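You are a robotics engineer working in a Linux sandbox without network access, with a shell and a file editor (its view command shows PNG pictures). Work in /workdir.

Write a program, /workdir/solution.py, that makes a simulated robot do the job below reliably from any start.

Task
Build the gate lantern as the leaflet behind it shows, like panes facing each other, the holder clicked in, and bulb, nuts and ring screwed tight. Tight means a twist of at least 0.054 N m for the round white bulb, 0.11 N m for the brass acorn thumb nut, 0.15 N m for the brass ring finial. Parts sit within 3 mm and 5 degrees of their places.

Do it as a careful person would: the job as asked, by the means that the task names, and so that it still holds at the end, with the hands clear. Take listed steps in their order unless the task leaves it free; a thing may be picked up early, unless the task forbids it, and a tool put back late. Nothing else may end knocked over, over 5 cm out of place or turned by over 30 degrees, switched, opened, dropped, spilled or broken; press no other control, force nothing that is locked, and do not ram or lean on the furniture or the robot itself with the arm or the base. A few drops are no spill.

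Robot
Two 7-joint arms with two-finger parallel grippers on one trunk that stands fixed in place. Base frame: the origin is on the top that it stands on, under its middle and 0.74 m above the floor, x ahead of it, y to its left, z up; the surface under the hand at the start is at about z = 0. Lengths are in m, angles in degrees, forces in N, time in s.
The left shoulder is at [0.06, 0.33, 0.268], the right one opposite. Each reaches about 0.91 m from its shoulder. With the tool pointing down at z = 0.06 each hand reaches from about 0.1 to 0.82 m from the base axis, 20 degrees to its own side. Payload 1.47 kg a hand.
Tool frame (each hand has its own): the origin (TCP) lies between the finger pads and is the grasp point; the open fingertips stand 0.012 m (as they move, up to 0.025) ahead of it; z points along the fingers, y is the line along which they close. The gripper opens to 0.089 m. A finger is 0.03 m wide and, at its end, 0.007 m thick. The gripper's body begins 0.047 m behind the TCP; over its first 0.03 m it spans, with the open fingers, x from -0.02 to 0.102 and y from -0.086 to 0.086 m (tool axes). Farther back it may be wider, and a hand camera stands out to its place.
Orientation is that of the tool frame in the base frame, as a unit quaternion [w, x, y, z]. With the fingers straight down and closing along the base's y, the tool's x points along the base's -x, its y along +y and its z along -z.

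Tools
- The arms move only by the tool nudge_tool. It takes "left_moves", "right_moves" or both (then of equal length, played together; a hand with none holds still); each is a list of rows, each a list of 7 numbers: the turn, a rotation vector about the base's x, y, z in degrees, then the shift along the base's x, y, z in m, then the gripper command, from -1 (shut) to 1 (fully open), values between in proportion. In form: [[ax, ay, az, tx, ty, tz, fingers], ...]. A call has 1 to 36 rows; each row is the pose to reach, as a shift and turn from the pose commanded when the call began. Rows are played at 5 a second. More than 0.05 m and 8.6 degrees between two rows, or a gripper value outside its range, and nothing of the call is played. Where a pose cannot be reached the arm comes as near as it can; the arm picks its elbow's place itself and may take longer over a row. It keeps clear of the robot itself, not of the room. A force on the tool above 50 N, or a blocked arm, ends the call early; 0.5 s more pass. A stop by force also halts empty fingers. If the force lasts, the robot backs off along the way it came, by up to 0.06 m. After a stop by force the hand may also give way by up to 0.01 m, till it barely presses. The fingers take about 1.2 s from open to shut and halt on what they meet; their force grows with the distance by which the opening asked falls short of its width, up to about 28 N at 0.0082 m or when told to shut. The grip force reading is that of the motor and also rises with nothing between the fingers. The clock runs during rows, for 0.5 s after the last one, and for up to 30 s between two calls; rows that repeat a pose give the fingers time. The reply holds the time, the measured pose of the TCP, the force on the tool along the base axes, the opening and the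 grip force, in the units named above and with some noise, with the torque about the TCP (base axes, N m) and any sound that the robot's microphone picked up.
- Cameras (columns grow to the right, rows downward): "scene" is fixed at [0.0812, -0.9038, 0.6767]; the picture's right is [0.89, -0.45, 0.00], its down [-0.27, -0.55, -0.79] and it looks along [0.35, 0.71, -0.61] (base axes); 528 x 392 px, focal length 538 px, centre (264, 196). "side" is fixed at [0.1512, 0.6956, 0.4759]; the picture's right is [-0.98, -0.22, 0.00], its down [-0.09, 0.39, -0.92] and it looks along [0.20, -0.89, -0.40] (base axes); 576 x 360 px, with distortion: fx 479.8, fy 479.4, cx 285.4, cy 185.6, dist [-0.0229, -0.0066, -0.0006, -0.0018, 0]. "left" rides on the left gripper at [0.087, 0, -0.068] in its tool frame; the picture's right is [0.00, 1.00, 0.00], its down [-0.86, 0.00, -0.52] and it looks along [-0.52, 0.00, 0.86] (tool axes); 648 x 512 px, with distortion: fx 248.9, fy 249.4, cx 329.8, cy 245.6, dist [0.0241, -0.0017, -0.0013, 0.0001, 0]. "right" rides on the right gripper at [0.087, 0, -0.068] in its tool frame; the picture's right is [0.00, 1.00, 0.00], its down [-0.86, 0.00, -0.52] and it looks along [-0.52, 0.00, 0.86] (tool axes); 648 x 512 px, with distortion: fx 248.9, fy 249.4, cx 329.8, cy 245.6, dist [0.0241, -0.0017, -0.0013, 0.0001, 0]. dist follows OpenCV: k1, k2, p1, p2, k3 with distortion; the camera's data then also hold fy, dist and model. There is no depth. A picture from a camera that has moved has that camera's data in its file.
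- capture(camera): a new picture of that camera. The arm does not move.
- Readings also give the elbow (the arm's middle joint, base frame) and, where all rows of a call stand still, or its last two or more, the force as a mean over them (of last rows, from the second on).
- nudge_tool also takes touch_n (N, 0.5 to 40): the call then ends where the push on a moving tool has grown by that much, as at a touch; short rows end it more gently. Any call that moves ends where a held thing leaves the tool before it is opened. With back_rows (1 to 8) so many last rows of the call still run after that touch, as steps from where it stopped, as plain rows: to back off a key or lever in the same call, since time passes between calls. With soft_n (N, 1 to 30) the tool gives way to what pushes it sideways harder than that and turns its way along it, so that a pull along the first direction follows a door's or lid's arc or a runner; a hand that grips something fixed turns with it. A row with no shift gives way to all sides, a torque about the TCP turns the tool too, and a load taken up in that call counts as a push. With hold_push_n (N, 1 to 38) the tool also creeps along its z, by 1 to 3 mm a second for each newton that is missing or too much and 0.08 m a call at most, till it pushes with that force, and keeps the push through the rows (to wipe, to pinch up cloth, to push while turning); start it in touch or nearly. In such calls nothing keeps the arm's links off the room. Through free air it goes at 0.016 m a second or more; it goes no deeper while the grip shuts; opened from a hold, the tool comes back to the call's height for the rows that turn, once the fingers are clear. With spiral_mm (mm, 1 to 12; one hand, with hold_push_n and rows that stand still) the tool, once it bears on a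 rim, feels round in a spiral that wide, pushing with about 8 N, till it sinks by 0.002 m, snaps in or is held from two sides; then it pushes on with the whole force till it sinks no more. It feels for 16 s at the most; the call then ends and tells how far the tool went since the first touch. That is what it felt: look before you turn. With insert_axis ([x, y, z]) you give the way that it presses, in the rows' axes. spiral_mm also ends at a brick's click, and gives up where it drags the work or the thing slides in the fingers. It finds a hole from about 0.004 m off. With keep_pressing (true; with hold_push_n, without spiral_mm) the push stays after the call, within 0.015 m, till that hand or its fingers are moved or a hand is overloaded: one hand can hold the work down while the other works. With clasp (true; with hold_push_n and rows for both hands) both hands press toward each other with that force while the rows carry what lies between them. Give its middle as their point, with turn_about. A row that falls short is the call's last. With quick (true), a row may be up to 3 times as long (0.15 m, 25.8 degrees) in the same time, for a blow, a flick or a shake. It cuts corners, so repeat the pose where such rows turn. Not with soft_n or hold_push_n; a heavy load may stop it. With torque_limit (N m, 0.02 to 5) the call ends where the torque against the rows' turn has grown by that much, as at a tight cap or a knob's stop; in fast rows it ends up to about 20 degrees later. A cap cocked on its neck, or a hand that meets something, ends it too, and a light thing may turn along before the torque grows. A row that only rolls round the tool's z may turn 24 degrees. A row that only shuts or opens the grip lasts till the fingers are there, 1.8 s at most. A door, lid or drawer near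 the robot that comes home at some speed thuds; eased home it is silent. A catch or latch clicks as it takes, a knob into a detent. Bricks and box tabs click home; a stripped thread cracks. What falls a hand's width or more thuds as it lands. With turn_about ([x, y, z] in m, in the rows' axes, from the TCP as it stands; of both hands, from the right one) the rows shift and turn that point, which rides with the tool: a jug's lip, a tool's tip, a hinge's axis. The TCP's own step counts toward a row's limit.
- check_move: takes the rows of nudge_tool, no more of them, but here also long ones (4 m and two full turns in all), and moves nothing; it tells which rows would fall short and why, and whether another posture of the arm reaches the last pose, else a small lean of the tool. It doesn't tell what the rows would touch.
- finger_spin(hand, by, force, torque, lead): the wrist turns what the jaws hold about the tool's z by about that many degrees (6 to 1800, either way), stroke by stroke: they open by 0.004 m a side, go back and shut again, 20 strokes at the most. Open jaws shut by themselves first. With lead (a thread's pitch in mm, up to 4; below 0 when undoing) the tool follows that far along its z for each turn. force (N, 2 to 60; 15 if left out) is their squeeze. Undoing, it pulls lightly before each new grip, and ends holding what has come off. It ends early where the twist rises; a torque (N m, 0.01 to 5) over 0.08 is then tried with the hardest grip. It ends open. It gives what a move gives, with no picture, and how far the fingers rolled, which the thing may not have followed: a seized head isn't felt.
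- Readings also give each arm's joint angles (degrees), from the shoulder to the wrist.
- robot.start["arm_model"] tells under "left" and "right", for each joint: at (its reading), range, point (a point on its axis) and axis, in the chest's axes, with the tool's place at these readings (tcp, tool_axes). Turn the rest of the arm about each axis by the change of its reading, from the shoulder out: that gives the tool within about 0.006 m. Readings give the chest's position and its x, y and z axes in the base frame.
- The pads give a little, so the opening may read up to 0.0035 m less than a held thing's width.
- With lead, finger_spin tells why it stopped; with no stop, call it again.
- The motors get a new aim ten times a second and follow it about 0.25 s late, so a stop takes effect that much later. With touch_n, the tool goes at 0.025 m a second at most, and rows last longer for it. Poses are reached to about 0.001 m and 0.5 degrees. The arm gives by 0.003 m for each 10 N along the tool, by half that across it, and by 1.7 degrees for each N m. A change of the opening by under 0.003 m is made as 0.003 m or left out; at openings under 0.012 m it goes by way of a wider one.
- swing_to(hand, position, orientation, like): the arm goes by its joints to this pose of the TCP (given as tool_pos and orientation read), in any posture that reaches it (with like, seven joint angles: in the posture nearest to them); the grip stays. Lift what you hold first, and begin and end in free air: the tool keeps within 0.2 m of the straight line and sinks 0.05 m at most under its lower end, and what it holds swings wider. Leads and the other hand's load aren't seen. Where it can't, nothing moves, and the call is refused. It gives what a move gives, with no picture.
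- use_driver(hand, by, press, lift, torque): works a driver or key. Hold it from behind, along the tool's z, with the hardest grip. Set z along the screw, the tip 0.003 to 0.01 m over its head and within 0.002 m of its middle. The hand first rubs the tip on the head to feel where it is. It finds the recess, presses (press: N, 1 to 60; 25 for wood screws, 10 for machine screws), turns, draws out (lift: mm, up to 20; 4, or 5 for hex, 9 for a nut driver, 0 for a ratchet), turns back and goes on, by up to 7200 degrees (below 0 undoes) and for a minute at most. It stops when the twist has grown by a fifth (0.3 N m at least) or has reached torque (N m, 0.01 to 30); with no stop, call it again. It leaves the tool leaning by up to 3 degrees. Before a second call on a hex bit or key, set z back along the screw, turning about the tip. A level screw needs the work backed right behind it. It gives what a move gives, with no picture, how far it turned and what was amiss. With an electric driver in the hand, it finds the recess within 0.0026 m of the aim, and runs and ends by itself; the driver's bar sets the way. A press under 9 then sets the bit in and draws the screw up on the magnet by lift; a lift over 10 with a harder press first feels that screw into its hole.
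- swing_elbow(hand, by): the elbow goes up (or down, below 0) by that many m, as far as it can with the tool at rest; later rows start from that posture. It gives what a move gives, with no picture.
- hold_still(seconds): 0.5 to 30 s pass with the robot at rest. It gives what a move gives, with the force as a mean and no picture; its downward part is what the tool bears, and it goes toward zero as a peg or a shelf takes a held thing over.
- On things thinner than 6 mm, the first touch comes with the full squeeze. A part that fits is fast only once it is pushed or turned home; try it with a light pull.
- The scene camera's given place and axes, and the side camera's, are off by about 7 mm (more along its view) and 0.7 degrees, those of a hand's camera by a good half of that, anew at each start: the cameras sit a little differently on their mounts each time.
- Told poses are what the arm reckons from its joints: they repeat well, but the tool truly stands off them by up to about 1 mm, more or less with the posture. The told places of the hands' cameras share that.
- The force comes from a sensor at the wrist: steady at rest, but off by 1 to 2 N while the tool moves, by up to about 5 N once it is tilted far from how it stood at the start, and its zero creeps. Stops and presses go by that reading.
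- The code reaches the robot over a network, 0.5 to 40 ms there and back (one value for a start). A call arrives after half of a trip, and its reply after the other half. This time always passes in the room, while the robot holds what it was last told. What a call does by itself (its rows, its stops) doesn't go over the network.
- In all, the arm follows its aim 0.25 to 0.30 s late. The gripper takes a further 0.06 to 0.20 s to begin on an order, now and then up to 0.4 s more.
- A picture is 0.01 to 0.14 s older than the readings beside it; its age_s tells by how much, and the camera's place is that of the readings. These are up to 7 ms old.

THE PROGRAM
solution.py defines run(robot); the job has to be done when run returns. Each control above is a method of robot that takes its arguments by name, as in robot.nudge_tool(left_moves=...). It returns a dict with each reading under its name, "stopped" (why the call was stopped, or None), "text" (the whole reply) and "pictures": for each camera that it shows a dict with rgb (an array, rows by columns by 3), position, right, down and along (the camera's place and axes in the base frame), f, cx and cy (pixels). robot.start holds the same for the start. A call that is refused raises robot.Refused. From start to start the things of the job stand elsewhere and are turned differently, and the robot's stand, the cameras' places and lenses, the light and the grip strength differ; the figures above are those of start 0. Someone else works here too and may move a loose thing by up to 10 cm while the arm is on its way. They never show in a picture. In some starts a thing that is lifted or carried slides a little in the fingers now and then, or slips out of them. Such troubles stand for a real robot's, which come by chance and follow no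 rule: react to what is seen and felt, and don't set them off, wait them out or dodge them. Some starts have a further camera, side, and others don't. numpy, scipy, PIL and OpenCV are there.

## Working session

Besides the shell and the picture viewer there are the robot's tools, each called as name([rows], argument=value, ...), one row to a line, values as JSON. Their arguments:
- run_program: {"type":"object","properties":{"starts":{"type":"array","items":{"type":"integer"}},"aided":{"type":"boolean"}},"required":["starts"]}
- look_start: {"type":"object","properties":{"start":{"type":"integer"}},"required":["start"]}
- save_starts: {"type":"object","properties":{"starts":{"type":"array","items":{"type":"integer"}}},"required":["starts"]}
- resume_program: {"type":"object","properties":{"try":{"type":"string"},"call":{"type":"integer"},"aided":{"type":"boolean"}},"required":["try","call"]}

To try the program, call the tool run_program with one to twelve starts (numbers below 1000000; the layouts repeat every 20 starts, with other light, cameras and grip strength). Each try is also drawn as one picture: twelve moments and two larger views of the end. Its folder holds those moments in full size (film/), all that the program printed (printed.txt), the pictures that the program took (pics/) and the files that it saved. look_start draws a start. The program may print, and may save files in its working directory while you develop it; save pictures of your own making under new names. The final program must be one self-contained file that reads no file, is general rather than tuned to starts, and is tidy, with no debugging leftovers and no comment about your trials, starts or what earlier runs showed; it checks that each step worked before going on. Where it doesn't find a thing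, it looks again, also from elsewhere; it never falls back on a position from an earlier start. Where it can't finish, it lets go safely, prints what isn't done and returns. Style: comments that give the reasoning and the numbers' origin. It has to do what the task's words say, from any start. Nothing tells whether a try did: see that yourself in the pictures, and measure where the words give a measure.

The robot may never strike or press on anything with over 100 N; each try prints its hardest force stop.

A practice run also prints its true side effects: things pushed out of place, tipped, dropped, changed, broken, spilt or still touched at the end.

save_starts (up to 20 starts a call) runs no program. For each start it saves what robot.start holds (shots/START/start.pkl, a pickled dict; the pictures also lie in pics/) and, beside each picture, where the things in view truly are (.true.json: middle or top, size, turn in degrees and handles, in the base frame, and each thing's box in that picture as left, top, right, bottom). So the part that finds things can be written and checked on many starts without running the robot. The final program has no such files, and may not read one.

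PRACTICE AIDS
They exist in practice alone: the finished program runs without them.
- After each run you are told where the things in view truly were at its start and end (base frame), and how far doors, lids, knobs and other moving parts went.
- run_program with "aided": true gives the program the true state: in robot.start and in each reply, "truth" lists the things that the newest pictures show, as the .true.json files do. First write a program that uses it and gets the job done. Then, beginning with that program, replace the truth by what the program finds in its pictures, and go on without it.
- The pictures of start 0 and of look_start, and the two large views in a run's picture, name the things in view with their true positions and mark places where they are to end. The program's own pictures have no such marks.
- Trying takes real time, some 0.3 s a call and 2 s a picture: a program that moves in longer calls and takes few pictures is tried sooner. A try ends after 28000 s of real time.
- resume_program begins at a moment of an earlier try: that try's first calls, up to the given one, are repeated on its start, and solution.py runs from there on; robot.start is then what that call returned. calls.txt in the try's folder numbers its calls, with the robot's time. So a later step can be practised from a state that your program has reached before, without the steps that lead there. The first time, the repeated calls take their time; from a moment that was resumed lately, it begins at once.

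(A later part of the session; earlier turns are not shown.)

View /workdir/runs/027_start16/film.png

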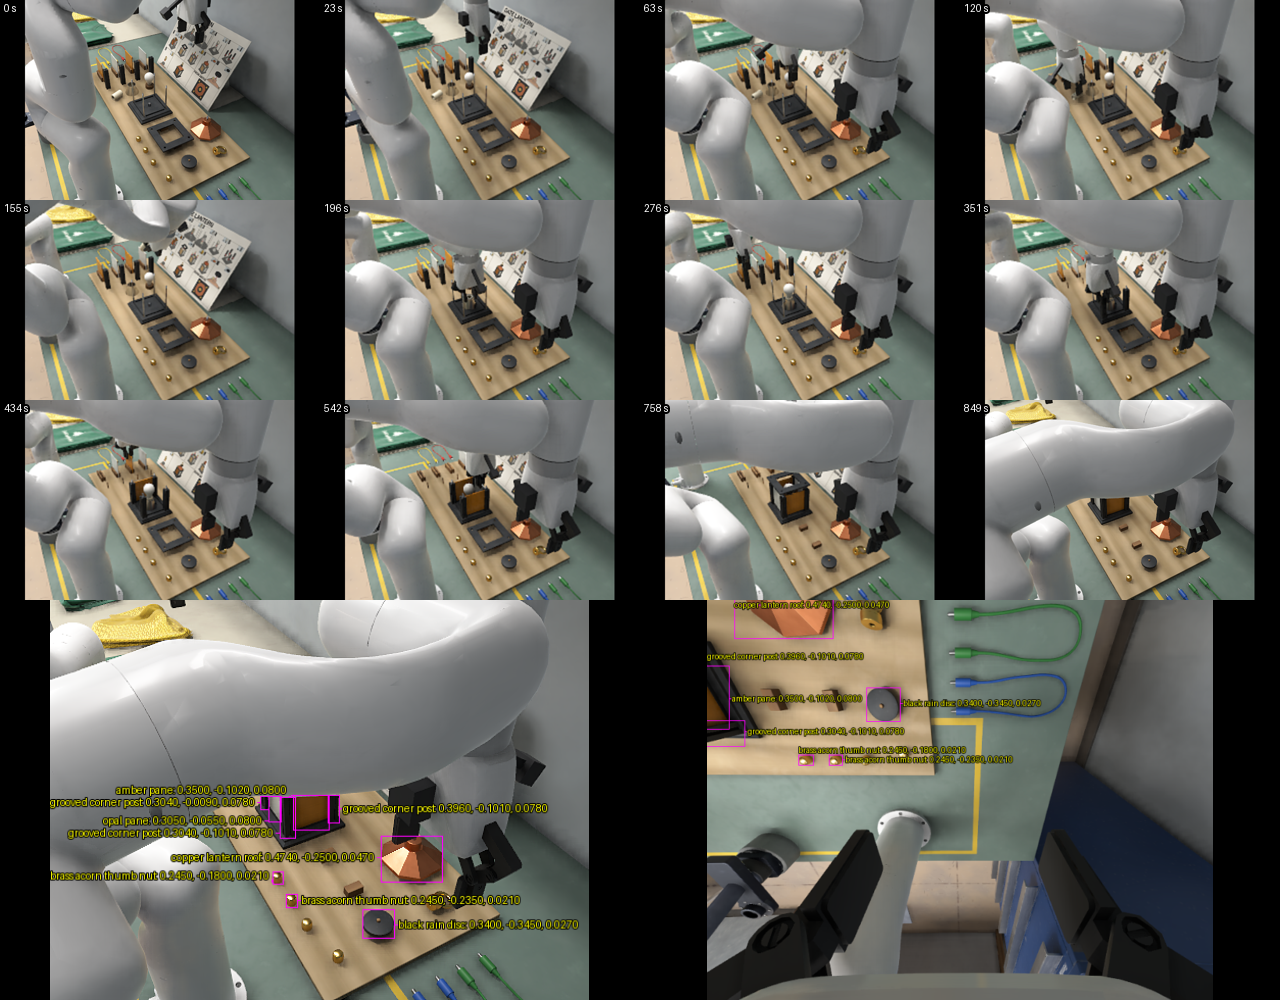

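```bash
cd /workdir; ls; wc -l src/*.py dev/*.py; ls runs | tail -8
```

```text
dev
pics
runs
shots
solution.py
src
start0
v
   152 src/10_geometry.py
    50 src/20_gripper.py
   202 src/30_vision.py
   121 src/35_parts.py
   148 src/40_finding.py
    75 src/45_grips.py
   133 src/50_hand.py
   113 src/60_site.py
   470 src/70_builder.py
    62 dev/ba.py
    21 dev/base.py
    10 dev/build.py
    35 dev/dims.py
    34 dev/f1.py
    11 dev/f2.py
    15 dev/f3.py
     7 dev/f4.py
    11 dev/f5.py
    10 dev/g1.py
     9 dev/g2.py
    56 dev/harness.py
    55 dev/lib.py
    37 dev/models.py
    21 dev/r1.py
    27 dev/r2.py
    17 dev/r3.py
    22 dev/r_survey.py
     8 dev/show.py
    23 dev/t1.py
    10 dev/t10.py
    14 dev/t11.py
    16 dev/t12.py
    17 dev/t13.py
    12 dev/t14.py
     6 dev/t15.py
    13 dev/t16.py
    16 dev/t17.py
    18 dev/t18.py
    14 dev/t19.py
    36 dev/t2.py
    15 dev/t20.py
    18 dev/t21.py
    21 dev/t3.py
    15 dev/t4.py
    12 dev/t5.py
    15 dev/t6.py
     6 dev/t7.py
    37 dev/t8.py
     6 dev/t9.py
  2272 total
023_start9
024_start9
025_start9
026_start9
027_start0
027_start10
027_start16
027_start6
```

```bash
cd /workdir; cat src/60_site.py src/70_builder.py
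```

```text
# ---------------------------------------------------------------- what stands where

class Seat:
    """A part's place on the base (mm). At entry above it the part first meets its guide; at caught it is on it.
    window is how far off it may be there and still go on; centre names a part with play that it sits on."""

    def __init__(self, kind, x, y, z, entry, caught, yaw=0, window=(1, 1), centre=None):
        self.kind, self.T, self.centre = kind, pose(np.array([x, y, z]) * MM, turn(Z, yaw)), centre
        self.entry, self.caught, self.window = entry * MM, caught * MM, np.array(window) * MM


CORNERS = [(ROD, ROD), (ROD, -ROD), (-ROD, -ROD), (-ROD, ROD)]
FRAME_TOP = DECK + 95 + 6
# In the leaflet's order.
SEATS = [Seat(HOLDER, 0, 0, DECK, 14, 10.5),
         Seat(REFLECTOR, 0, 0, DECK, 45, 8, window=(1.5, 1.5)),
         Seat(BULB, 0, 0, DECK + 27, 18, 11),
         *(Seat(POST, x, y, DECK, 110, 105) for x, y in CORNERS),
         *(Seat(AMBER, 0, y, DECK + 6, 89, 85, 0, (0.9, 0.55)) for y in (ROD, -ROD)),
         *(Seat(OPAL, x, 0, DECK + 6, 89, 85, 90, (0.9, 0.55)) for x in (ROD, -ROD)),
         Seat(FRAME, 0, 0, FRAME_TOP - 6, 15, 11),
         *(Seat(NUT, x, y, FRAME_TOP, 9, 7.9) for x, y in CORNERS),
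         Seat(ROOF, 0, 0, FRAME_TOP - 6, 6.7, 5.4, window=(1.5, 1.5), centre=FRAME),
         Seat(DISC, 0, 0, FRAME_TOP + 46, 17, 12, centre=ROOF),
         Seat(RING, 0, 0, FRAME_TOP + 57.3, 7.5, 7, centre=ROOF)]


class Thread:
    """Pitch (mm) and turns; the twists (N m) that mean seated and tight; the degrees a row and those of the last turn."""

    def __init__(self, pitch, turns, seated, tight, pace, last):
        self.pitch, self.length = pitch * MM, turns * pitch * MM
        self.seated, self.tight, self.pace, self.last = seated, tight, pace, last


THREADS = {BULB: Thread(2.7, 3, 0.05, 0.054, 2, 4), NUT: Thread(0.8, 6, 0.07, 0.11, 3, 120), RING: Thread(0.8, 6, 0.08, 0.15, 1.5, 6)}

# Large and plain things come first: their footprints are then barred to the others.
SEARCH_ORDER = (FRAME, ROOF, POST, DISC, AMBER, BULB, OPAL, HOLDER, REFLECTOR, RING, NUT)
# What carries a part at the start stays behind: a rack, two blocks, a peg.
CARRIERS = {AMBER: box(-32, 32, -9, 9, 0, 22), OPAL: box(-32, 32, -9, 9, 0, 22),
            POST: lathe([(2, 0), (2, 35), (0, 35)], 8), FRAME: lathe([(57, -16), (57, -6), (36, -6), (36, -16)], 4),
            DISC: lathe([(3, -10), (3, 14), (0, 14)]) + lathe([(14, -10), (14, 0), (0, 0)])}


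class Site:
    def __init__(self, survey, base):
        self.filled, self.loose = {}, []
        self.board, self.half = survey.board()
        self.lantern = Thing(BASE, base.T)
        # The leaflet leans back from 15 mm behind the board, 0.56 m for each m of height.
        z, y = np.meshgrid(np.arange(0, 0.27, 0.008), np.arange(-self.half[1], self.half[1], 0.008))
        self.fixtures = apply(self.board, np.c_[self.half[0] + 0.015 + 0.56 * z.ravel(), y.ravel(), z.ravel() - BOARD])
        self.survey = survey
        self.plugs = survey.vote('vivid', 6 * MM) > 0.4

    def beyond_board(self, points):
        """How far each point lies outside the board's edges, across its depth and its length."""
        return np.abs(apply(inv(self.board), points)[..., :2]) - self.half

    def ground(self, near):
        """Points on what lies flat round a place: the bare top, the board, and leads' plugs, as high as the board."""
        close = np.abs(self.survey.grid - near[:2]).max(2) < 55 * MM
        points = np.c_[self.survey.grid[close], np.zeros(close.sum())]
        pins = ndimage.binary_dilation(self.plugs, iterations=4)       # bare metal, 8 mm long and 8 mm up
        points[:, 2] = np.where((self.beyond_board(points).max(1) < 1 * MM) | self.plugs[close], BOARD, pins[close] * 8 * MM)
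        return points

    def obstacles(self, near, but=None):
        points = np.concatenate([self.fixtures, self.lantern.skin] + [t.skin for t in self.loose if t is not but])
        return points[np.linalg.norm(points[:, :2] - near[:2], axis=1) < 0.22]

    @property
    def top(self):
        return self.lantern.skin[:, 2].max()

    def wanted(self, kind):
        return sum(seat.kind is kind and seat not in self.filled for seat in SEATS)

    def take_stock(self, survey):
        """Find all parts that are not yet built in: on the board if they are there, else anywhere but the leaflet."""
        flat = np.dstack([survey.grid, np.zeros(survey.grid.shape[:2])])
        leaflet = apply(inv(self.board), flat)[..., 0] > self.half[0] + 15 * MM
        off_board = self.beyond_board(flat).max(-1)
        self.loose = []
        for kind in SEARCH_ORDER:
            for barred in (off_board > (50 * MM if kind is RING else 0), False):
                missing = self.wanted(kind) - sum(thing.kind is kind for thing in self.loose)
                if missing:
                    self.loose += survey.find(kind, missing, [self.lantern] + self.loose, leaflet | barred)

    def note_carriers(self):
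        stands = self.survey.find(STAND, 1, [self.lantern] + [t for t in self.loose if t.kind is not BULB])
        self.fixtures = np.concatenate([self.fixtures] + [stand.skin for stand in stands]
                                       + [apply(t.T, CARRIERS[t.kind].skin()) for t in self.loose if t.kind in CARRIERS])

    def free_spot(self, kind, near):
        """The nearest place on the board where a part can be stood with room for the fingers."""
        places = patch(200, 10) + [*near[:2], BOARD]
        places = places[self.beyond_board(places).max(1) < -kind.radius - 10 * MM]
        room = cKDTree(np.concatenate([self.fixtures, self.lantern.skin] + [t.skin for t in self.loose])[:, :2]).query(places[:, :2])[0]
        return places[(np.minimum(room, kind.radius + 0.035) - 0.05 * np.linalg.norm(places - near, axis=1)).argmax()]

    def place(self, seat):
        """The seat's pose on the base, shifted with the part that it sits on."""
        return shifted(seat.T, sum((T[:3, 3] * [1, 1, 0] for other, T in self.filled.items() if other.kind is seat.centre), 0))

    def fill(self, seat, T):
        """Add the part, at this pose on the base, to the lantern's model."""
        self.filled[seat] = T
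        self.lantern = Thing(self.lantern.kind.joined(seat.kind, T), self.lantern.T)


# ---------------------------------------------------------------- the work

STROKE = 145       # the wrist turns this far to either side while screwing; its joint ends at 175 degrees


class Load:
    """A part in a hand: its pose in the tool's frame, and the pose in which it can be put back."""

    def __init__(self, kind, grip, home):
        self.kind, self.grip, self.T, self.home = kind, grip, inv(grip.tool), home


class Builder:
    def __init__(self, robot):
        self.hands = []
        self.hands += [Hand(robot, name, self.hands) for name in ('right', 'left')]
        self.site, self.misses = None, []

    def other(self, hand):
        return self.hands[hand is self.hands[0]]

    # ---- getting about

    def travel(self, hand, goal):
        """Back along the tool, over everything on the board, and in along the tool."""
        top = self.site.top if self.site else BOARD + ROD_TOP * MM
        points = gripper_points(0.03)
        if hand.load:
            points = np.r_[points, apply(hand.load.T, hand.load.kind.skin)]
        level = top + max(-(points @ T[2, :3]).min() for T in (hand.aim, goal)) + 25 * MM
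        hand.go(*[backed(T, (T[2, 3] - level) / T[2, 2]) if T[2, 2] < -0.8 else raised(T, level - T[2, 3])
                  for T in (hand.aim, goal) if T[2, 3] < level - 2 * MM], goal)

    def park(self, hand):
        rest = pose([0.3, 0.47 * hand.side, 0.3], down(0))
        if np.linalg.norm(hand.p - rest[:3, 3]) > 0.02:
            self.travel(hand, rest)

    # ---- looking

    def overview(self, hand):
        """Pictures of this hand's half of the work top; the camera looks down and back under the hand."""
        self.park(self.other(hand))
        hand.command, views = WIDEST, []
        for x, y, facing in ((0.4, 0.4, 0), (0.25, 0.28, -90), (0.4, 0.22, 0), (0.45, 0.12, -90), (0.4, 0.02, 0)):
            self.travel(hand, pose([x, y * hand.side, 0.26], down(facing * hand.side)))
            views.append(hand.look())
        return views

    def get_bearings(self):
        """Look over the work top, find the base, learn from it how the cameras sit, then find the parts."""
        views, base = [], None
        for hand in self.hands:
            own = self.overview(hand)
            hand.wood = wood_colour(own)
            for view in own:
                view.wood = hand.wood
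            base = base or next(iter(Survey(own).find(BASE)), None)
            if not base:
                raise Trouble('the base is not in sight')
            azimuth = heading(base.T[:2, 3] - hand.shoulder)
            for roll in (-135, -45, 45, 135):
                hand.go(pose([*base.T[:2, 3], 0.19], down(azimuth + roll)))
                own.append(hand.look())
            hand.mount, error = calibrate(own[-4:], base)
            print(hand.name, 'mount', (hand.mount[:3, 3] / MM).round(2), rotvec(hand.mount[:3, :3]).round(2), error)
            for view in own:
                view.remount(hand.mount)
            base = refine(base, own[-4:], 10)
            views += own
        self.site = Site(Survey(views), Thing(BASE, moved(base.T, np.r_[0, 0, 0, 0, 0, wrap(heading(base.T[:3, 0]), 90) - heading(base.T[:3, 0])], base.T)))
        self.site.take_stock(self.site.survey)
        self.site.note_carriers()

    def sight_lantern(self, view, blockers=()):
        """The base is loose, and each arm errs in its own way: so it is found anew in the picture at hand."""
        lantern = self.site.lantern
        shifts = patch(3, 0.75)
        T = pose([*lantern.T[:2, 3], BOARD], turn(Z, heading(lantern.T[:3, 0])))
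        T = shifted(T, shifts[likeness(lantern.kind.mesh, T, [view], shifts, blockers).argmax()])
        T = fit(lantern.kind.mesh, T, [view], raised(T, 0.06), (2, 2, 0.4, 0.06, 0.06, 1.5), blockers, reaches=(3, 2, 1.5, 1.5))
        merit = likeness(lantern.kind.mesh, T, [view], blockers=blockers)[0]
        print('  lantern', (T[:3, 3] / MM).round(2), rotvec(T[:3, :3]).round(2), round(merit, 2))
        if merit < LIKE:
            raise Trouble('the base is not where it was')
        lantern.T = T

    def sight_load(self, hand, view):
        """Between the pads a part can slide, and turn about the line along which they close."""
        load = hand.load
        spread = (1, 0.3, 0.4, 0.3, 0.7, 0.5 if load.kind.period else 0.01)
        T = fit(load.kind.mesh, view.tool @ load.T, [view], view.tool @ pose(Z * 0.015), spread, held_in=view)
        merit = likeness(load.kind.mesh, T, [view], held_in=view)[0]
        change = inv(view.tool) @ T @ inv(load.T)
        print('  load', ((inv(view.tool) @ T - load.T)[:3, 3] / MM).round(2), rotvec(change[:3, :3]).round(2), round(merit, 2))
        load.T = inv(view.tool) @ T

    # ---- taking a part

    def choose(self, thing):
        """The hand and grip with the most room round the fingers and the easiest pose. The hand on the part's side
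        of the lantern has the first choice, and a hand that is already in place keeps to its plan."""
        around, ground = self.site.obstacles(thing.middle, but=thing), self.site.ground(thing.middle)
        own = self.hands[int(thing.middle[1] > self.site.lantern.T[1, 3])]
        options = []
        for grip in fitting_grips(thing.kind) if thing.upright else passing_grips(thing):
            tool = thing.T @ grip.tool
            below = min(clearance(tool, grip, ground), 3 * MM)
            room = below and min(clearance(tool, grip, around), ROOMY)
            for hand in self.hands:
                if min(below, room) > 0.5 * MM and hand.strain(tool) < 1:
                    ready = np.linalg.norm(hand.p - tool[:3, 3]) < 0.1 and apart(hand.T, tool) < 6
                    ease = 3 * (hand is own) + 1.5 * ready - 4 * hand.strain(tool) - 3 * self.missed(tool)
                    options.append((room + 1.5 * below + grip.merit + ease * MM, hand, grip, room, below))
        for score, hand, grip, room, below in sorted(options, key=lambda option: -option[0]):
            if thing.upright or any(taking_over(thing.kind, grip)):
                print('  grip', hand.name, round(room / MM, 1), round(below / MM, 1), round(hand.roll(thing.T @ grip.tool)), round((grip.opening - grip.width) / MM), (grip.tool[:3, 3] / MM).round(1), (thing.T @ grip.tool)[:3, 2].round(2), grip.tool[:3, 0].round(2))
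                return hand, grip
        raise Trouble(f'there is no way to take hold of the {thing.kind.name}')

    def missed(self, tool):
        """How often a grasp like this one has come to nothing."""
        return sum(np.linalg.norm(T[:3, 3] - tool[:3, 3]) < 4 * MM and apart(T, tool) < 10 for T in self.misses)

    def close_in(self, thing):
        """Hover over the part and find it anew from there; returns the hand and grip, planned on that picture."""
        kind, looked = thing.kind, []
        for _ in range(4):
            hand, grip = self.choose(thing)
            hover = backed(thing.T @ grip.tool, grip.reach(kind) + 12 * MM)
            if hand in looked and apart(hand.T, hover) < 20 and np.linalg.norm(hand.p - hover[:3, 3]) < 25 * MM:
                return hand, grip
            self.park(self.other(hand))
            wider = Grip(grip.tool, grip.opening, min(0.02, max(0.06 - grip.opening, 0)))      # for a free view
            roomy = clearance(hover, wider, self.site.obstacles(thing.middle, but=thing)) > 4 * MM
            hand.command = wider.opening if roomy else grip.opening
            self.travel(hand, hover)
            seen = refine(thing, [hand.look()], 5, (-4, -2, 0, 2, 4) if kind.period or not thing.upright else (0,))
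            print('  seen', ((seen.T - thing.T)[:3, 3] / MM).round(1), rotvec(seen.T[:3, :3] @ thing.T[:3, :3].T).round(1), round(seen.merit, 2))
            if seen.merit < LIKE:
                raise Trouble(f'the {kind.name} is not where it was')
            thing.T, looked = seen.T, [hand]
        raise Trouble(f'the pictures of the {kind.name} disagree')

    def pick(self, thing):
        hand, grip = self.close_in(thing)
        goal = thing.T @ grip.tool
        hover = backed(goal, grip.reach(thing.kind) + 10 * MM)
        hand.command = grip.opening
        hand.go(hover, hover)
        self.misses.append(goal)
        if hand.feel((goal, 5 * MM)):
            raise Trouble(f'the fingers met something by the {thing.kind.name}')
        self.close_on(hand, Load(thing.kind, grip, thing.T))
        self.misses.pop()
        self.site.loose.remove(thing)
        hand.go(raised(hand.aim, 0.03), step=0.008)
        return hand

    def close_on(self, hand, load, slack=1.5 * MM):
        hand.squeeze(load.grip.width)
        if not max(load.grip.width - 4 * MM, 1 * MM) < hand.opening < load.grip.width + slack:
< truncated lines 278-304 >
...ad
            if abs(lead) > 0.6:
                break
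        if lead < 0:
            holder.T = holder.T @ end_for_end

    def fetch(self, kind):
        """Returns the hand that holds a part of this kind the way that it is to be put in."""
        things = [thing for thing in self.site.loose if thing.kind is kind]
        if not things:
            raise Trouble(f'no {kind.name} is in sight')
        thing = max(things, key=lambda thing: min(thing.merit, 0.5) - 0.1 * thing.middle[0])
        if kind is HOLDER and not thing.upright:
            self.tell_ends(thing)
        hand = self.pick(thing)
        return hand if thing.upright else self.hand_over(hand)

    def hand_over(self, giver):
        """The two tools meet in an upright V, each from its own side."""
        taker, load = self.other(giver), giver.load
        kind = load.kind
        ways = load.grip.tool[:3, 2], -Z
        across, under = unit(ways[0] - ways[1]), unit(ways[0] + ways[1])
        R = np.array([-giver.side * Y, -Z, giver.side * X]).T @ np.array([across, under, np.cross(across, under)])
        place = pose([0.36, 0, self.site.top + 0.11], R)
        self.travel(giver, place @ load.grip.tool)
        self.sight_load(giver, giver.look())
        grip = max(taking_over(kind, load.grip), key=lambda o: o[1] + o[0].merit - 4 * MM * taker.strain(place @ o[0].tool))[0]
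        over = grip.reach(kind) + 12 * MM
        taker.command = min(grip.opening + 0.02, 0.06)
        taker.go(backed(place @ grip.tool, over + 0.08), backed(place @ grip.tool, over))
        view, fingers = taker.look(), [gripper_mesh(giver.opening).at(giver.T)]
        T, shifts = giver.T @ load.T, patch(4, 1) @ place[:3, :3].T
        T = shifted(T, shifts[likeness(kind.mesh, T, [view], shifts, fingers).argmax()])
        T = fit(kind.mesh, T, [view], giver.T @ pose(Z * 0.015), (1.5, 1.5, 1.5, 5 if kind.period else 0.5, 5, 0.5), fingers)
        print('  offered', ((T - giver.T @ load.T)[:3, 3] / MM).round(1), rotvec(giver.T[:3, :3].T @ T[:3, :3] @ load.T[:3, :3].T).round(1), likeness(kind.mesh, T, [view], blockers=fingers))
        taker.command = grip.opening
        taker.go(backed(T @ grip.tool, over), backed(T @ grip.tool, over))
        if taker.feel((T @ grip.tool, 5 * MM)):
            raise Trouble(f'the fingers met something by the {kind.name}')
        self.close_on(taker, Load(kind, grip, None), slack=4 * MM)      # the part may sit askew till the giver lets go
        giver.load = None
        giver.fingers(load.grip.opening)
        giver.go(backed(giver.aim, 0.03), step=0.01)
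        giver.go(backed(giver.aim, 0.07))
        self.park(giver)
        return taker

    # ---- putting it in

    def facing_for(self, hand, seat):
        """The seat's pose, turned in one of the ways that come to the same, with room for the gripper.
        A thread begins with the wrist wound back as far as it goes."""
        load, points = hand.load, self.site.obstacles(self.site.lantern.T[:3, 3])
        options = []
        for yaw in range(0, 360, 5 if load.kind in THREADS else load.kind.period or 15):
            T = self.site.place(seat) @ pose(R=turn(Z, yaw))
            tool = self.site.lantern.T @ T @ inv(load.T)
            if load.kind in THREADS:
                options.append((-abs(hand.roll(tool) - STROKE), T))
            else:
                options.append((min(clearance(tool, load.grip, points), ROOMY) - 4 * MM * hand.strain(tool), T))
        print('  place score', round(max(o[0] for o in options) / MM, 1))
        return max(options, key=lambda option: option[0])[1]

    def line_up(self, hand, seat):
        """Bring the part just over its guide; returns its place on the base and the tool's pose with it seated."""
        place = self.facing_for(hand, seat)
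        clear = (25 if seat.kind in (AMBER, OPAL) else 12) * MM
        self.travel(hand, raised(self.site.lantern.T @ place @ inv(hand.load.T), seat.entry + clear))
        for _ in range(3):
            view = hand.look()
            self.sight_load(hand, view)
            self.sight_lantern(view, [hand.load.kind.mesh.at(view.tool @ hand.load.T)])
            goal = self.site.lantern.T @ place @ inv(hand.load.T)
            error = np.linalg.norm(goal[:2, 3] - hand.p[:2])
            hand.go(raised(goal, seat.entry + 5 * MM), step=0.01)
            if error < 1.5 * MM:
                break
        return place, goal

    def peck(self, hand, seat, goal):
        """Peck for the way onto the guide; returns the seated pose, shifted to the line that went in.
        Sliding about under pressure would drag and twist the loose parts, so the hand lifts between tries.
        Each miss makes the places round it less likely, and the next try goes to the likeliest left."""
        places = patch(4, 0.25)
        gap = (places[:, None] - places)[..., :2] / seat.window
        catches = np.exp(-(gap * gap).sum(2) ** 2)
        belief = (1 + ((places[:, :2] / (1.6 * MM, 1 * MM)) ** 2).sum(1)) ** -2
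        for attempt in range(20):
            line = shifted(goal, goal[:3, :3] @ places[(catches @ belief).argmax()])
            if attempt:
                hand.go(raised(hand.aim, 3 * MM), raised(line, hand.aim[2, 3] + 3 * MM - line[2, 3]))
            hand.feel((raised(line, seat.caught - 3 * MM), 1 * MM if seat.entry - seat.caught < 0.01 else 2.5 * MM), touch=3)
            here = goal[:3, :3].T @ (hand.p - goal[:3, 3]) * [1, 1, 0]
            print('  peck', (here[:2] / MM).round(1), 'short', round((hand.p[2] - goal[2, 3]) / MM, 1), 'entry', seat.entry / MM)
            if hand.p[2] - goal[2, 3] < seat.caught:
                return shifted(goal, goal[:3, :3] @ here)
            belief *= 1 - 0.85 * catches[np.linalg.norm(places - here, axis=1).argmin()]
        raise Trouble(f'the {seat.kind.name} found no way in')

    def slide_home(self, hand, line):
        """Along the guide till the part stops, easing off sideways where it binds."""
        short = hand.p[2] - line[2, 3]
        for _ in range(4):
            legs = [(raised(line, 8 * MM), 5 * MM)] if short > 12 * MM else []
            hand.feel(*legs, (raised(line, -6 * MM), 1.5 * MM), touch=6)
            before, short = short, hand.p[2] - line[2, 3]
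            print('  short', round(short / MM, 1), hand.force, hand.moment, ((hand.p - line[:3, 3]) / MM).round(1))
            if short < 1.5 * MM or before - short < 0.7 * MM:
                break
            line = shifted(line, hand.force * [1, 1, 0] * 0.15 * MM)        # the arm gives 0.15 mm for each N

    def start_thread(self, hand, seat, goal):
        """Turn the part on by one stroke under a growing push, which also draws it to the middle of its countersink.
        A light pull then tells whether the thread has it. Returns the part's pose at the thread's foot."""
        thread = THREADS[seat.kind]
        for _ in range(4):
            hand.wait()
            free = hand.force[2]
            line = self.peck(hand, seat, goal)
            foot = pose((line @ hand.load.T)[:3, 3])
            self.stroke(hand, foot, 2 * STROKE, 8, sink=hand.p[2] - line[2, 3] - thread.length + 1 * MM)
            bearing = hand.T
            if seat.centre:         # a pull would only lift the loose roof; there the depth has to tell
                caught = bearing[2, 3] - line[2, 3] < thread.length + 1.5 * MM
            else:
                hand.wait(raised(hand.aim, hand.p[2] - hand.aim[2, 3] + 1.2 * MM))
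                caught = hand.force[2] < free - 1.5
            print('  PULL', round(hand.force[2] - free, 1), round((hand.p[2] - bearing[2, 3]) / MM, 1), round((bearing[2, 3] - line[2, 3]) / MM, 1))
            if caught:
                hand.play([bearing])
                return foot
            hand.go(raised(hand.aim, 5 * MM), raised(goal, seat.entry + 3 * MM))
        raise Trouble(f'the thread does not take the {seat.kind.name}')

    def stroke(self, hand, foot, angle, step, sink=0.0, **limit):
        """Turn the part about its own axis and follow the thread down; returns how far, and what stopped it."""
        pitch, facing = THREADS[hand.load.kind].pitch, heading(hand.T[:3, 0])
        angles = np.arange(step, max(min(angle, hand.roll(hand.T) + STROKE), step) + 0.1, step)
        stop = hand.play([raised(foot @ pose(R=turn(Z, -a)) @ inv(foot) @ hand.aim, -sink * min(a / 60, 1) - pitch * a / 360)
                          for a in angles], **limit)
        turned = (facing - heading(hand.T[:3, 0]) + 20) % 360 - 20
        print('  stroke', round(turned), step, limit, round(((hand.T @ hand.load.T)[2, 3] - foot[2, 3]) / MM, 1), hand.force, hand.moment, bool(stop))
        return turned, stop

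    def screw_down(self, hand, foot):
        """Stroke by stroke till the twist rises; slowly where the seat may be near, as the hand stops 0.3 s late."""
        thread = THREADS[hand.load.kind]
        left = 360 * thread.length / thread.pitch - 2 * STROKE
        while left > -720:
            if hand.roll(hand.T) < 40 - STROKE:
                self.regrip(hand, raised(foot, max(left, 0) / 360 * thread.pitch))
            far = left > 130
            turned, stop = self.stroke(hand, foot, left - 90 if far else 360, 16 if far else 6, torque_limit=thread.seated)
            left -= max(turned, 10)
            if stop and left < 130:
                print('  seated with', round(left), 'left')
                return
        raise Trouble(f'the {hand.load.kind.name} does not come to its seat')

    def tighten(self, hand, foot):
        """A slow turn must meet a fifth more than the twist asked for. The stop at that twist pulls the part back a
        little, so a last turn follows that nothing stops."""
        thread = THREADS[hand.load.kind]
        for _ in range(4):
            if hand.roll(hand.T) < 60 + thread.last - STROKE:
                self.regrip(hand, foot)
            hand.wait(hand.T)
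            stop = self.stroke(hand, foot, 60, thread.pace, torque_limit=1.2 * thread.tight)[1]
            self.stroke(hand, foot, thread.last, 2 * thread.pace)
            if stop:
                return
        raise Trouble(f'the {hand.load.kind.name} does not come tight')

    def regrip(self, hand, T):
        """Open, roll the wrist back on the axis of the part at T and take hold again. Rolls may be 24 degrees a row."""
        load, hand.load = hand.load, None
        back = STROKE - hand.roll(hand.T)
        back -= back % (load.kind.period or 1)
        hand.command = (2 * RING.radius if load.kind is RING else load.grip.width) + 9 * MM
        tool = pose(T[:3, 3] + Z * load.grip.tool[2, 3], down(heading(hand.T[:3, 0])))
        if hand.play([hand.aim] + [tool @ pose(R=turn(Z, -a)) for a in np.linspace(0, back, int(back / 23.5) + 2)]):
            raise Trouble(f'the fingers met something by the {load.kind.name}')
        load.T = inv(load.grip.tool)
        self.close_on(hand, load, slack=3 * MM)

    def let_go(self, hand):
        opening, hand.load = hand.load.grip.opening, None
        hand.fingers(opening)
        hand.go(raised(hand.aim, 0.03), step=0.01)

    def confirm(self, hand, seat, place):
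        """See that the part is in its place, and add it to the lantern's model as it sits there."""
        kind, lantern = seat.kind, self.site.lantern
        hand.fingers(max(hand.command, 0.05))
        view = hand.look()
        self.sight_lantern(view, [kind.mesh.at(lantern.T @ place)])
        T = lantern.T @ place
        T = fit(kind.mesh, T, [view], T, (1, 1, 0.7, 0.2, 0.2, 2 if kind.period else 0.01), [lantern.mesh], reaches=(3, 2, 1.5, 1.5))
        merit = likeness(kind.mesh, T, [view], blockers=[lantern.mesh])[0]
        seen = inv(lantern.T) @ T
        print('  CONFIRM', kind.name, ((seen - seat.T)[:3, 3] / MM).round(1), round(apart(seen, place), 1), round(merit, 2))
        self.site.fill(seat, pose([*seen[:2, 3], place[2, 3]], turn(Z, heading(seen[:3, 0]))))

    def fit_part(self, seat):
        hand = self.fetch(seat.kind)
        place, goal = self.line_up(hand, seat)
        if seat.kind in THREADS:
            foot = self.start_thread(hand, seat, goal)
            self.screw_down(hand, foot)
            self.tighten(hand, foot)
        else:
            line = self.peck(hand, seat, goal)
            self.slide_home(hand, line)
            if seat.kind is HOLDER:
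                hand.press(line)
            if hand.p[2] - line[2, 3] > 2.5 * MM:
                raise Trouble(f'the {seat.kind.name} does not go home')
        place = place @ pose(R=turn(Z, heading(hand.T[:3, 0]) - heading(goal[:3, 0])))
        self.let_go(hand)
        self.confirm(hand, seat, place)

    # ---- when something goes wrong

    def put_back(self, hand):
        load = hand.load
        home = load.home
        if home is None or load.kind in (POST, DISC) and Thing(load.kind, home).upright:
            near = hand.p if home is None else home[:3, 3]
            home = pose(self.site.free_spot(load.kind, near), turn(Z, heading((down(0) @ load.T[:3, :3])[:, 0])))
        goal = home @ inv(load.T)
        hand.go(raised(hand.aim, 0.02), step=0.005)
        self.travel(hand, raised(goal, 0.035))
        hand.feel((raised(goal, -8 * MM), 2 * MM))
        self.let_go(hand)

    def clear_hands(self):
        """Empty hands back off first: one may be round the part that the other holds."""
        for hand in sorted(self.hands, key=lambda hand: hand.load is not None):
            hand.aim = hand.T
            if hand.load:
                self.put_back(hand)
            elif hand.p[2] < 0.29:
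                hand.fingers(min(max(hand.command, hand.opening + 8 * MM, 14 * MM), WIDEST))
                hand.go(backed(hand.aim, 0.03), step=0.01)
            self.park(hand)

    def look_again(self):
        views = [view for hand in self.hands for view in self.overview(hand)]
        self.site.take_stock(Survey(views))

    def persist(self, step, *arguments):
        """Try a step; after trouble, clear the hands, see how things stand now, and try again."""
        for attempt in range(5):
            try:
                if attempt:
                    self.clear_hands()
                    if self.site:
                        self.look_again()
                return step(*arguments)
            except Trouble as trouble:
                print(f'Trouble: {trouble}.')
        raise Trouble('five attempts at one step failed')


def run(robot):
    builder = Builder(robot)
    try:
        builder.persist(builder.get_bearings)
        for seat in SEATS:
            builder.persist(builder.fit_part, seat)
        print('The lantern is built.')
    except Trouble as trouble:
        done = builder.site.filled if builder.site else ()
        print(f'Giving up, as {trouble}. Not fitted:', ', '.join(seat.kind.name for seat in SEATS if seat not in done))
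    try:
        builder.clear_hands()
    except Trouble as trouble:
        print(f'The hands could not be cleared: {trouble}.')
```

```bash
cd /workdir; sed -n 160,195p src/70_builder.py; cat src/50_hand.py src/45_grips.py
```

```text
        return hand

    def close_on(self, hand, load, slack=1.5 * MM):
        hand.squeeze(load.grip.width)
        if not max(load.grip.width - 4 * MM, 1 * MM) < hand.opening < load.grip.width + slack:
            raise Trouble(f'the fingers did not close on the {load.kind.name}')
        hand.load = load

    def vantage(self, hand, point, facing):
        """Go as low over a point as there is room for, and take a picture."""
        T, fingers = pose(point + 0.05 * Z, down(facing)), Grip(np.eye(4), 0.04)
        while clearance(T, fingers, self.site.obstacles(point)) < 9 * MM:
            T = raised(T, 5 * MM)
        self.park(self.other(hand))
        hand.command = fingers.opening
        self.travel(hand, T)
        return hand.look()

    def tell_ends(self, holder):
        """A lying holder's ends are alike but for their bores: the bulb's is 1.1 mm wider in radius than the stub's."""
        end_for_end = pose(Z * HOLDER.height, turn(Y, 180))
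        lead = 0
        for aside in (0, 30, -30):
            for _ in range(2):
                facing = heading(-holder.T[:3, 2]) + aside
                hand = min(self.hands, key=lambda hand: hand.strain(pose(holder.middle, down(facing))))
                view = self.vantage(hand, holder.middle, facing)
                seen = refine(holder, [view], 5, (-4, -2, 0, 2, 4))
                print('  mouth', mouth(view, seen.T), seen.merit)
                if seen.merit < LIKE:
                    raise Trouble('the lamp holder is not where it was')
                holder.T, lead = seen.T @ end_for_end, mouth(view, seen.T) - lead
            if abs(lead) > 0.6:
                break
        if lead < 0:
            holder.T = holder.T @ end_for_end


# ---------------------------------------------------------------- one arm

class Trouble(Exception):
    """A step went wrong in a way that a fresh look and another attempt may mend."""


class Hand:
    """Rows count from the commanded pose, which is never told, so it is kept here as aim.
    Poses are those that the hand camera's place implies: they scatter less than the tool's readings."""

    def __init__(self, robot, name, hands):
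        self.robot, self.name, self.hands = robot, name, hands
        self.side = 1 if name == 'left' else -1
        self.shoulder = np.array(robot.start['arm_model'][name]['point'][0][:2]) + robot.start['chest position'][:2]
        self.mount, self.wood, self.bias = np.eye(4), None, np.zeros(3)
        self.read(robot.start)
        self.aim, self.command = self.T, WIDEST
        self.load = None

    def read(self, reply):
        w, x, y, z = reply[self.name + '_orientation']
        self.T = pose(reply[self.name + '_tool_pos'] + self.bias, Rotation.from_quat([x, y, z, w]).as_matrix())
        self.force = np.array(reply[self.name + '_wrist_force'])
        self.moment = np.array(reply[self.name + '_moment'])
        self.opening = reply[self.name + '_opening']
        self.joints = np.array(reply[self.name + '_joint angles'])

    def call(self, tool, **arguments):
        try:
            self.reply = getattr(self.robot, tool)(**arguments)
        except self.robot.Refused as refusal:
            raise Trouble(f'{tool} was refused: {refusal}')
        for hand in self.hands:
            hand.read(self.reply)
        return self.reply

    @property
    def p(self):
        return self.T[:3, 3]

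    def roll(self, T):
        """The wrist's turn from the middle of its range, where the camera points away from the shoulder."""
        return wrap(lean_and_facing(T[:3, :3])[1] - heading(T[:2, 3] - self.shoulder))

    def strain(self, T):
        """0 for an easy pose; over 1 near the end of the wrist's turn (150 degrees) or of the reach (0.69 m)."""
        wrist = T[:2, 3] - 0.2 * T[:2, 2]
        return max((self.roll(T) / 150) ** 4, (np.linalg.norm(wrist - self.shoulder) / 0.69) ** 16)

    def rows(self, poses):
        fingers = float(np.clip(2 * self.command / WIDEST - 1, -1, 1))
        return [[*map(float, rotvec(T[:3, :3] @ self.aim[:3, :3].T)), *map(float, T[:3, 3] - self.aim[:3, 3]), fingers]
                for T in poses]

    def play(self, poses, **options):
        """Run through the poses; returns why that stopped early, or None."""
        for k in range(0, len(poses), 36):
            part = poses[k:k + 36]
            reply = self.call('nudge_tool', **{self.name + '_moves': self.rows(part)}, **options)
            self.aim = self.T if reply['stopped'] else part[-1]
            self.check_load()
            if reply['stopped']:
                return reply['stopped']
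        return None

    def check_load(self):
        load = self.load
        if load and self.opening < max(load.grip.width - 4.5 * MM, 0.4 * load.grip.width):
            self.load = None
            raise Trouble(f'the {load.kind.name} slipped out of the fingers')

    def line(self, start, goal, step=0.045):
        """Poses from start to goal; the wrist turns the way that keeps it inside its range."""
        (lean0, _), (lean1, _) = lean_and_facing(start[:3, :3]), lean_and_facing(goal[:3, :3])
        p0, p1, roll0, roll1 = start[:3, 3], goal[:3, 3], self.roll(start), self.roll(goal)
        if abs(wrap(roll1 - roll0)) < 30:
            roll1 = roll0 + wrap(roll1 - roll0)
        azimuth0 = heading(p0[:2] - self.shoulder)
        spin = roll1 - roll0 + wrap(heading(p1[:2] - self.shoulder) - azimuth0)
        n = int(np.ceil(max(np.linalg.norm(p1 - p0) / step, (abs(spin) + np.linalg.norm(lean1 - lean0)) / 8, 1)))
        return [pose(p0 + s * (p1 - p0), turn(lean0 + s * (lean1 - lean0), 1) @ down(azimuth0 + roll0 + s * spin))
                for s in np.arange(1, n + 1) / n]

    def go(self, *goals, step=0.045):
        """Move through free air, and make sure that the hand got there. It lags, so corners are given twice."""
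        poses = []
        for goal in goals:
            poses += poses[-1:] + self.line(poses[-1] if poses else self.aim, goal, step)
        stop = self.play(poses)
        off = goals[-1] @ inv(self.T)
        if stop or np.linalg.norm(self.p - goals[-1][:3, 3]) > 4 * MM or np.linalg.norm(rotvec(off[:3, :3])) > 2:
            self.aim = self.T
            raise Trouble(f'the {self.name} hand did not get to {goals[-1][:3, 3].round(3)}: {stop}')

    def feel(self, *legs, touch=4.0):
        """Move by legs of (goal, step for each row) till something is touched; True if so."""
        poses = []
        for goal, step in legs:
            poses += self.line(poses[-1] if poses else self.aim, goal, step)
        return self.play(poses, touch_n=touch) is not None

    def press(self, line, most=30):
        """Push down along the vertical through a pose, some 3 N more at each step, till a catch is heard.
        The arm's give also carries the tool sideways and tips it, so each step takes that back."""
        zero, clicked = self.force[2], False
        for _ in range(20):
            error = (line[:3, 3] - self.p) * [1, 1, 0]
            self.play([pose(self.aim[:3, 3] + error - 2 * MM * Z, line[:3, :3] @ self.T[:3, :3].T @ self.aim[:3, :3])])
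            if clicked or self.force[2] - zero > most:
                break
            clicked = 'snap' in self.reply['text'] or 'click' in self.reply['text']
        self.play([raised(line, self.p[2] - line[2, 3])] * 2)

    def wait(self, T=None):
        """Rows that stand still give the force as a mean."""
        self.play([self.aim if T is None else T] * 3)

    def fingers(self, opening):
        self.command = opening
        self.play([self.aim])

    def squeeze(self, width):
        """The fingers give their whole force when asked for 9 mm less than the width."""
        self.fingers(width - 9 * MM if width > 22 * MM else 0)

    def look(self):
        view = View(self.robot.capture(camera=self.name)['pictures'][self.name], self.mount, self.opening)
        view.wood = self.wood
        self.bias = self.bias + view.tool[:3, 3] - self.p
        self.aim = self.T = view.tool
        return view


# ---------------------------------------------------------------- where to take hold

ROOMY = 6 * MM      # more clearance than this makes no grip better

# The fingertips' height over the foot, the width held, the facings that come to the same, and the shift to the side.
ROUND, SQUARE = range(0, 360, 15), (0, 90, 180, 270)
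HOLDS = {HOLDER: (27, 26, ROUND, 0), REFLECTOR: (30, 34, ROUND, 0), BULB: (45, 41, ROUND, 0), POST: (72, 18, SQUARE, 0),
         AMBER: (68, 3, (0, 180), 0), OPAL: (68, 3, (0, 180), 0), FRAME: (1.2, 25, SQUARE, 46.5),
         NUT: (2.5, 17, ROUND, 0), ROOF: (39, 26, ROUND, 0), DISC: (1.5, 48, ROUND, 0), RING: (21, 6.9, (90, 270), 0)}


class Grip:
    """A hold on a part: the tool's pose in the part's frame, the width between the pads, and how wide they come."""

    def __init__(self, tool, width, play=10 * MM, merit=0.0):
        self.tool, self.width, self.merit = tool, width, merit
        self.opening = min(max(width + play, 14 * MM), WIDEST)      # under 12 mm the fingers go by way of wider

    def reach(self, kind):
        """How far the fingertips go past the part's nearest point."""
        return fingertip(self.opening) - apply(inv(self.tool), kind.skin)[:, 2].min()


def clearance(tool, grip, points):
    """The least distance from the points to the room that the gripper sweeps as it comes along its z and shuts."""
    p = (apply(inv(tool), points) / MM).astype(np.float32)
    p[:, 1] = np.abs(p[:, 1])
    p = p[(p[:, 0] > -70) & (p[:, 0] < 120) & (p[:, 1] < 105) & (p[:, 2] < 38)]
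    both = np.array([gripper_boxes(grip.opening), gripper_boxes(grip.width)], np.float32)
    least = 12.0
    for low, high in zip(both[..., ::2].min(0), both[..., 1::2].max(0)):
        near = p[p[:, 2] < high[2] + least]
        if high[1] > 0 and len(near):
            gap = np.maximum(np.maximum(low * [1, 1, 0] - [0, 0, 1e3] - near, near - high), 0)
            least = min(least, np.sqrt((gap * gap).sum(1).min()))
    return least * MM


def fitting_grips(kind):
    """Holds with the tool along the part's axis, as it is to be put in."""
    tip, width, facings, aside = HOLDS[kind]
    for facing, side, play in itertools.product(facings, {aside, -aside}, (12, 7)):
        place = down(facing)[:, 1] * side * MM + Z * (tip * MM + fingertip(width * MM))
        yield Grip(pose(place, down(facing)), width * MM, play * MM, (play - 12) * 0.3 * MM)


def passing_grips(thing):
    """Holds from above on a part that does not stand, for passing it to the other hand. The pads close across its
    axis and must meet it along a line, or it would swivel between them. Leaning the tool keeps a finger off what
    lies close by; with the camera towards the foot, the other hand has most room."""
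    kind = thing.kind
    rolls = (0,) if kind in (POST, AMBER, OPAL) else (0, -12, 12, -24, 24)
    for flip, lean, roll in itertools.product((0, 180), (0, -15, 15, -30, 30), rolls):
        R = turn(Z, roll) @ thing.T[:3, :3].T @ down(heading(thing.T[:3, 2]) + flip) @ turn(Y, lean)
        for height, depth in itertools.product(np.arange(-9 * MM, kind.height / 2, 3 * MM), (2.5, 4.5, 7)):
            tip = pose(Z * height + R[:, 2] * depth * MM, R)
            x, y, ahead = apply(inv(tip), kind.skin).T / MM
            half = np.abs(y[(np.abs(x) < 16.5) & (ahead < 1.5)]).max(initial=0)
            met = kind.skin[(np.abs(x) < 14.5) & (ahead < -1) & (np.abs(y) > half - 0.5), 2]
            if len(met) and np.ptp(met) > 6 * MM:
                merit = 0.2 * min(np.ptp(met) / MM, 20) + 0.4 * depth - 0.04 * (abs(lean) + abs(roll)) + flip / 90
                for play in (12, 7, 4):
                    yield Grip(backed(tip, fingertip(2 * half * MM)), 2 * half * MM, play * MM, (merit - 12 / play) * MM)


def taking_over(kind, first):
    """The holds with which a second hand can take a part from the first, and the room between the two hands,
    whichever of them comes or goes. With their pads crossed, each hand sets the part straight in one way."""
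    for grip in fitting_grips(kind):
        if abs(grip.tool[:3, 1] @ first.tool[:3, 1]) < (0.6 if kind.period else 0.14):
            room = min(clearance(a.tool, a, apply(b.tool, gripper_points(b.width))) for a, b in ((grip, first), (first, grip)))
            if room > 3 * MM:
                yield grip, min(room, ROOMY)
```

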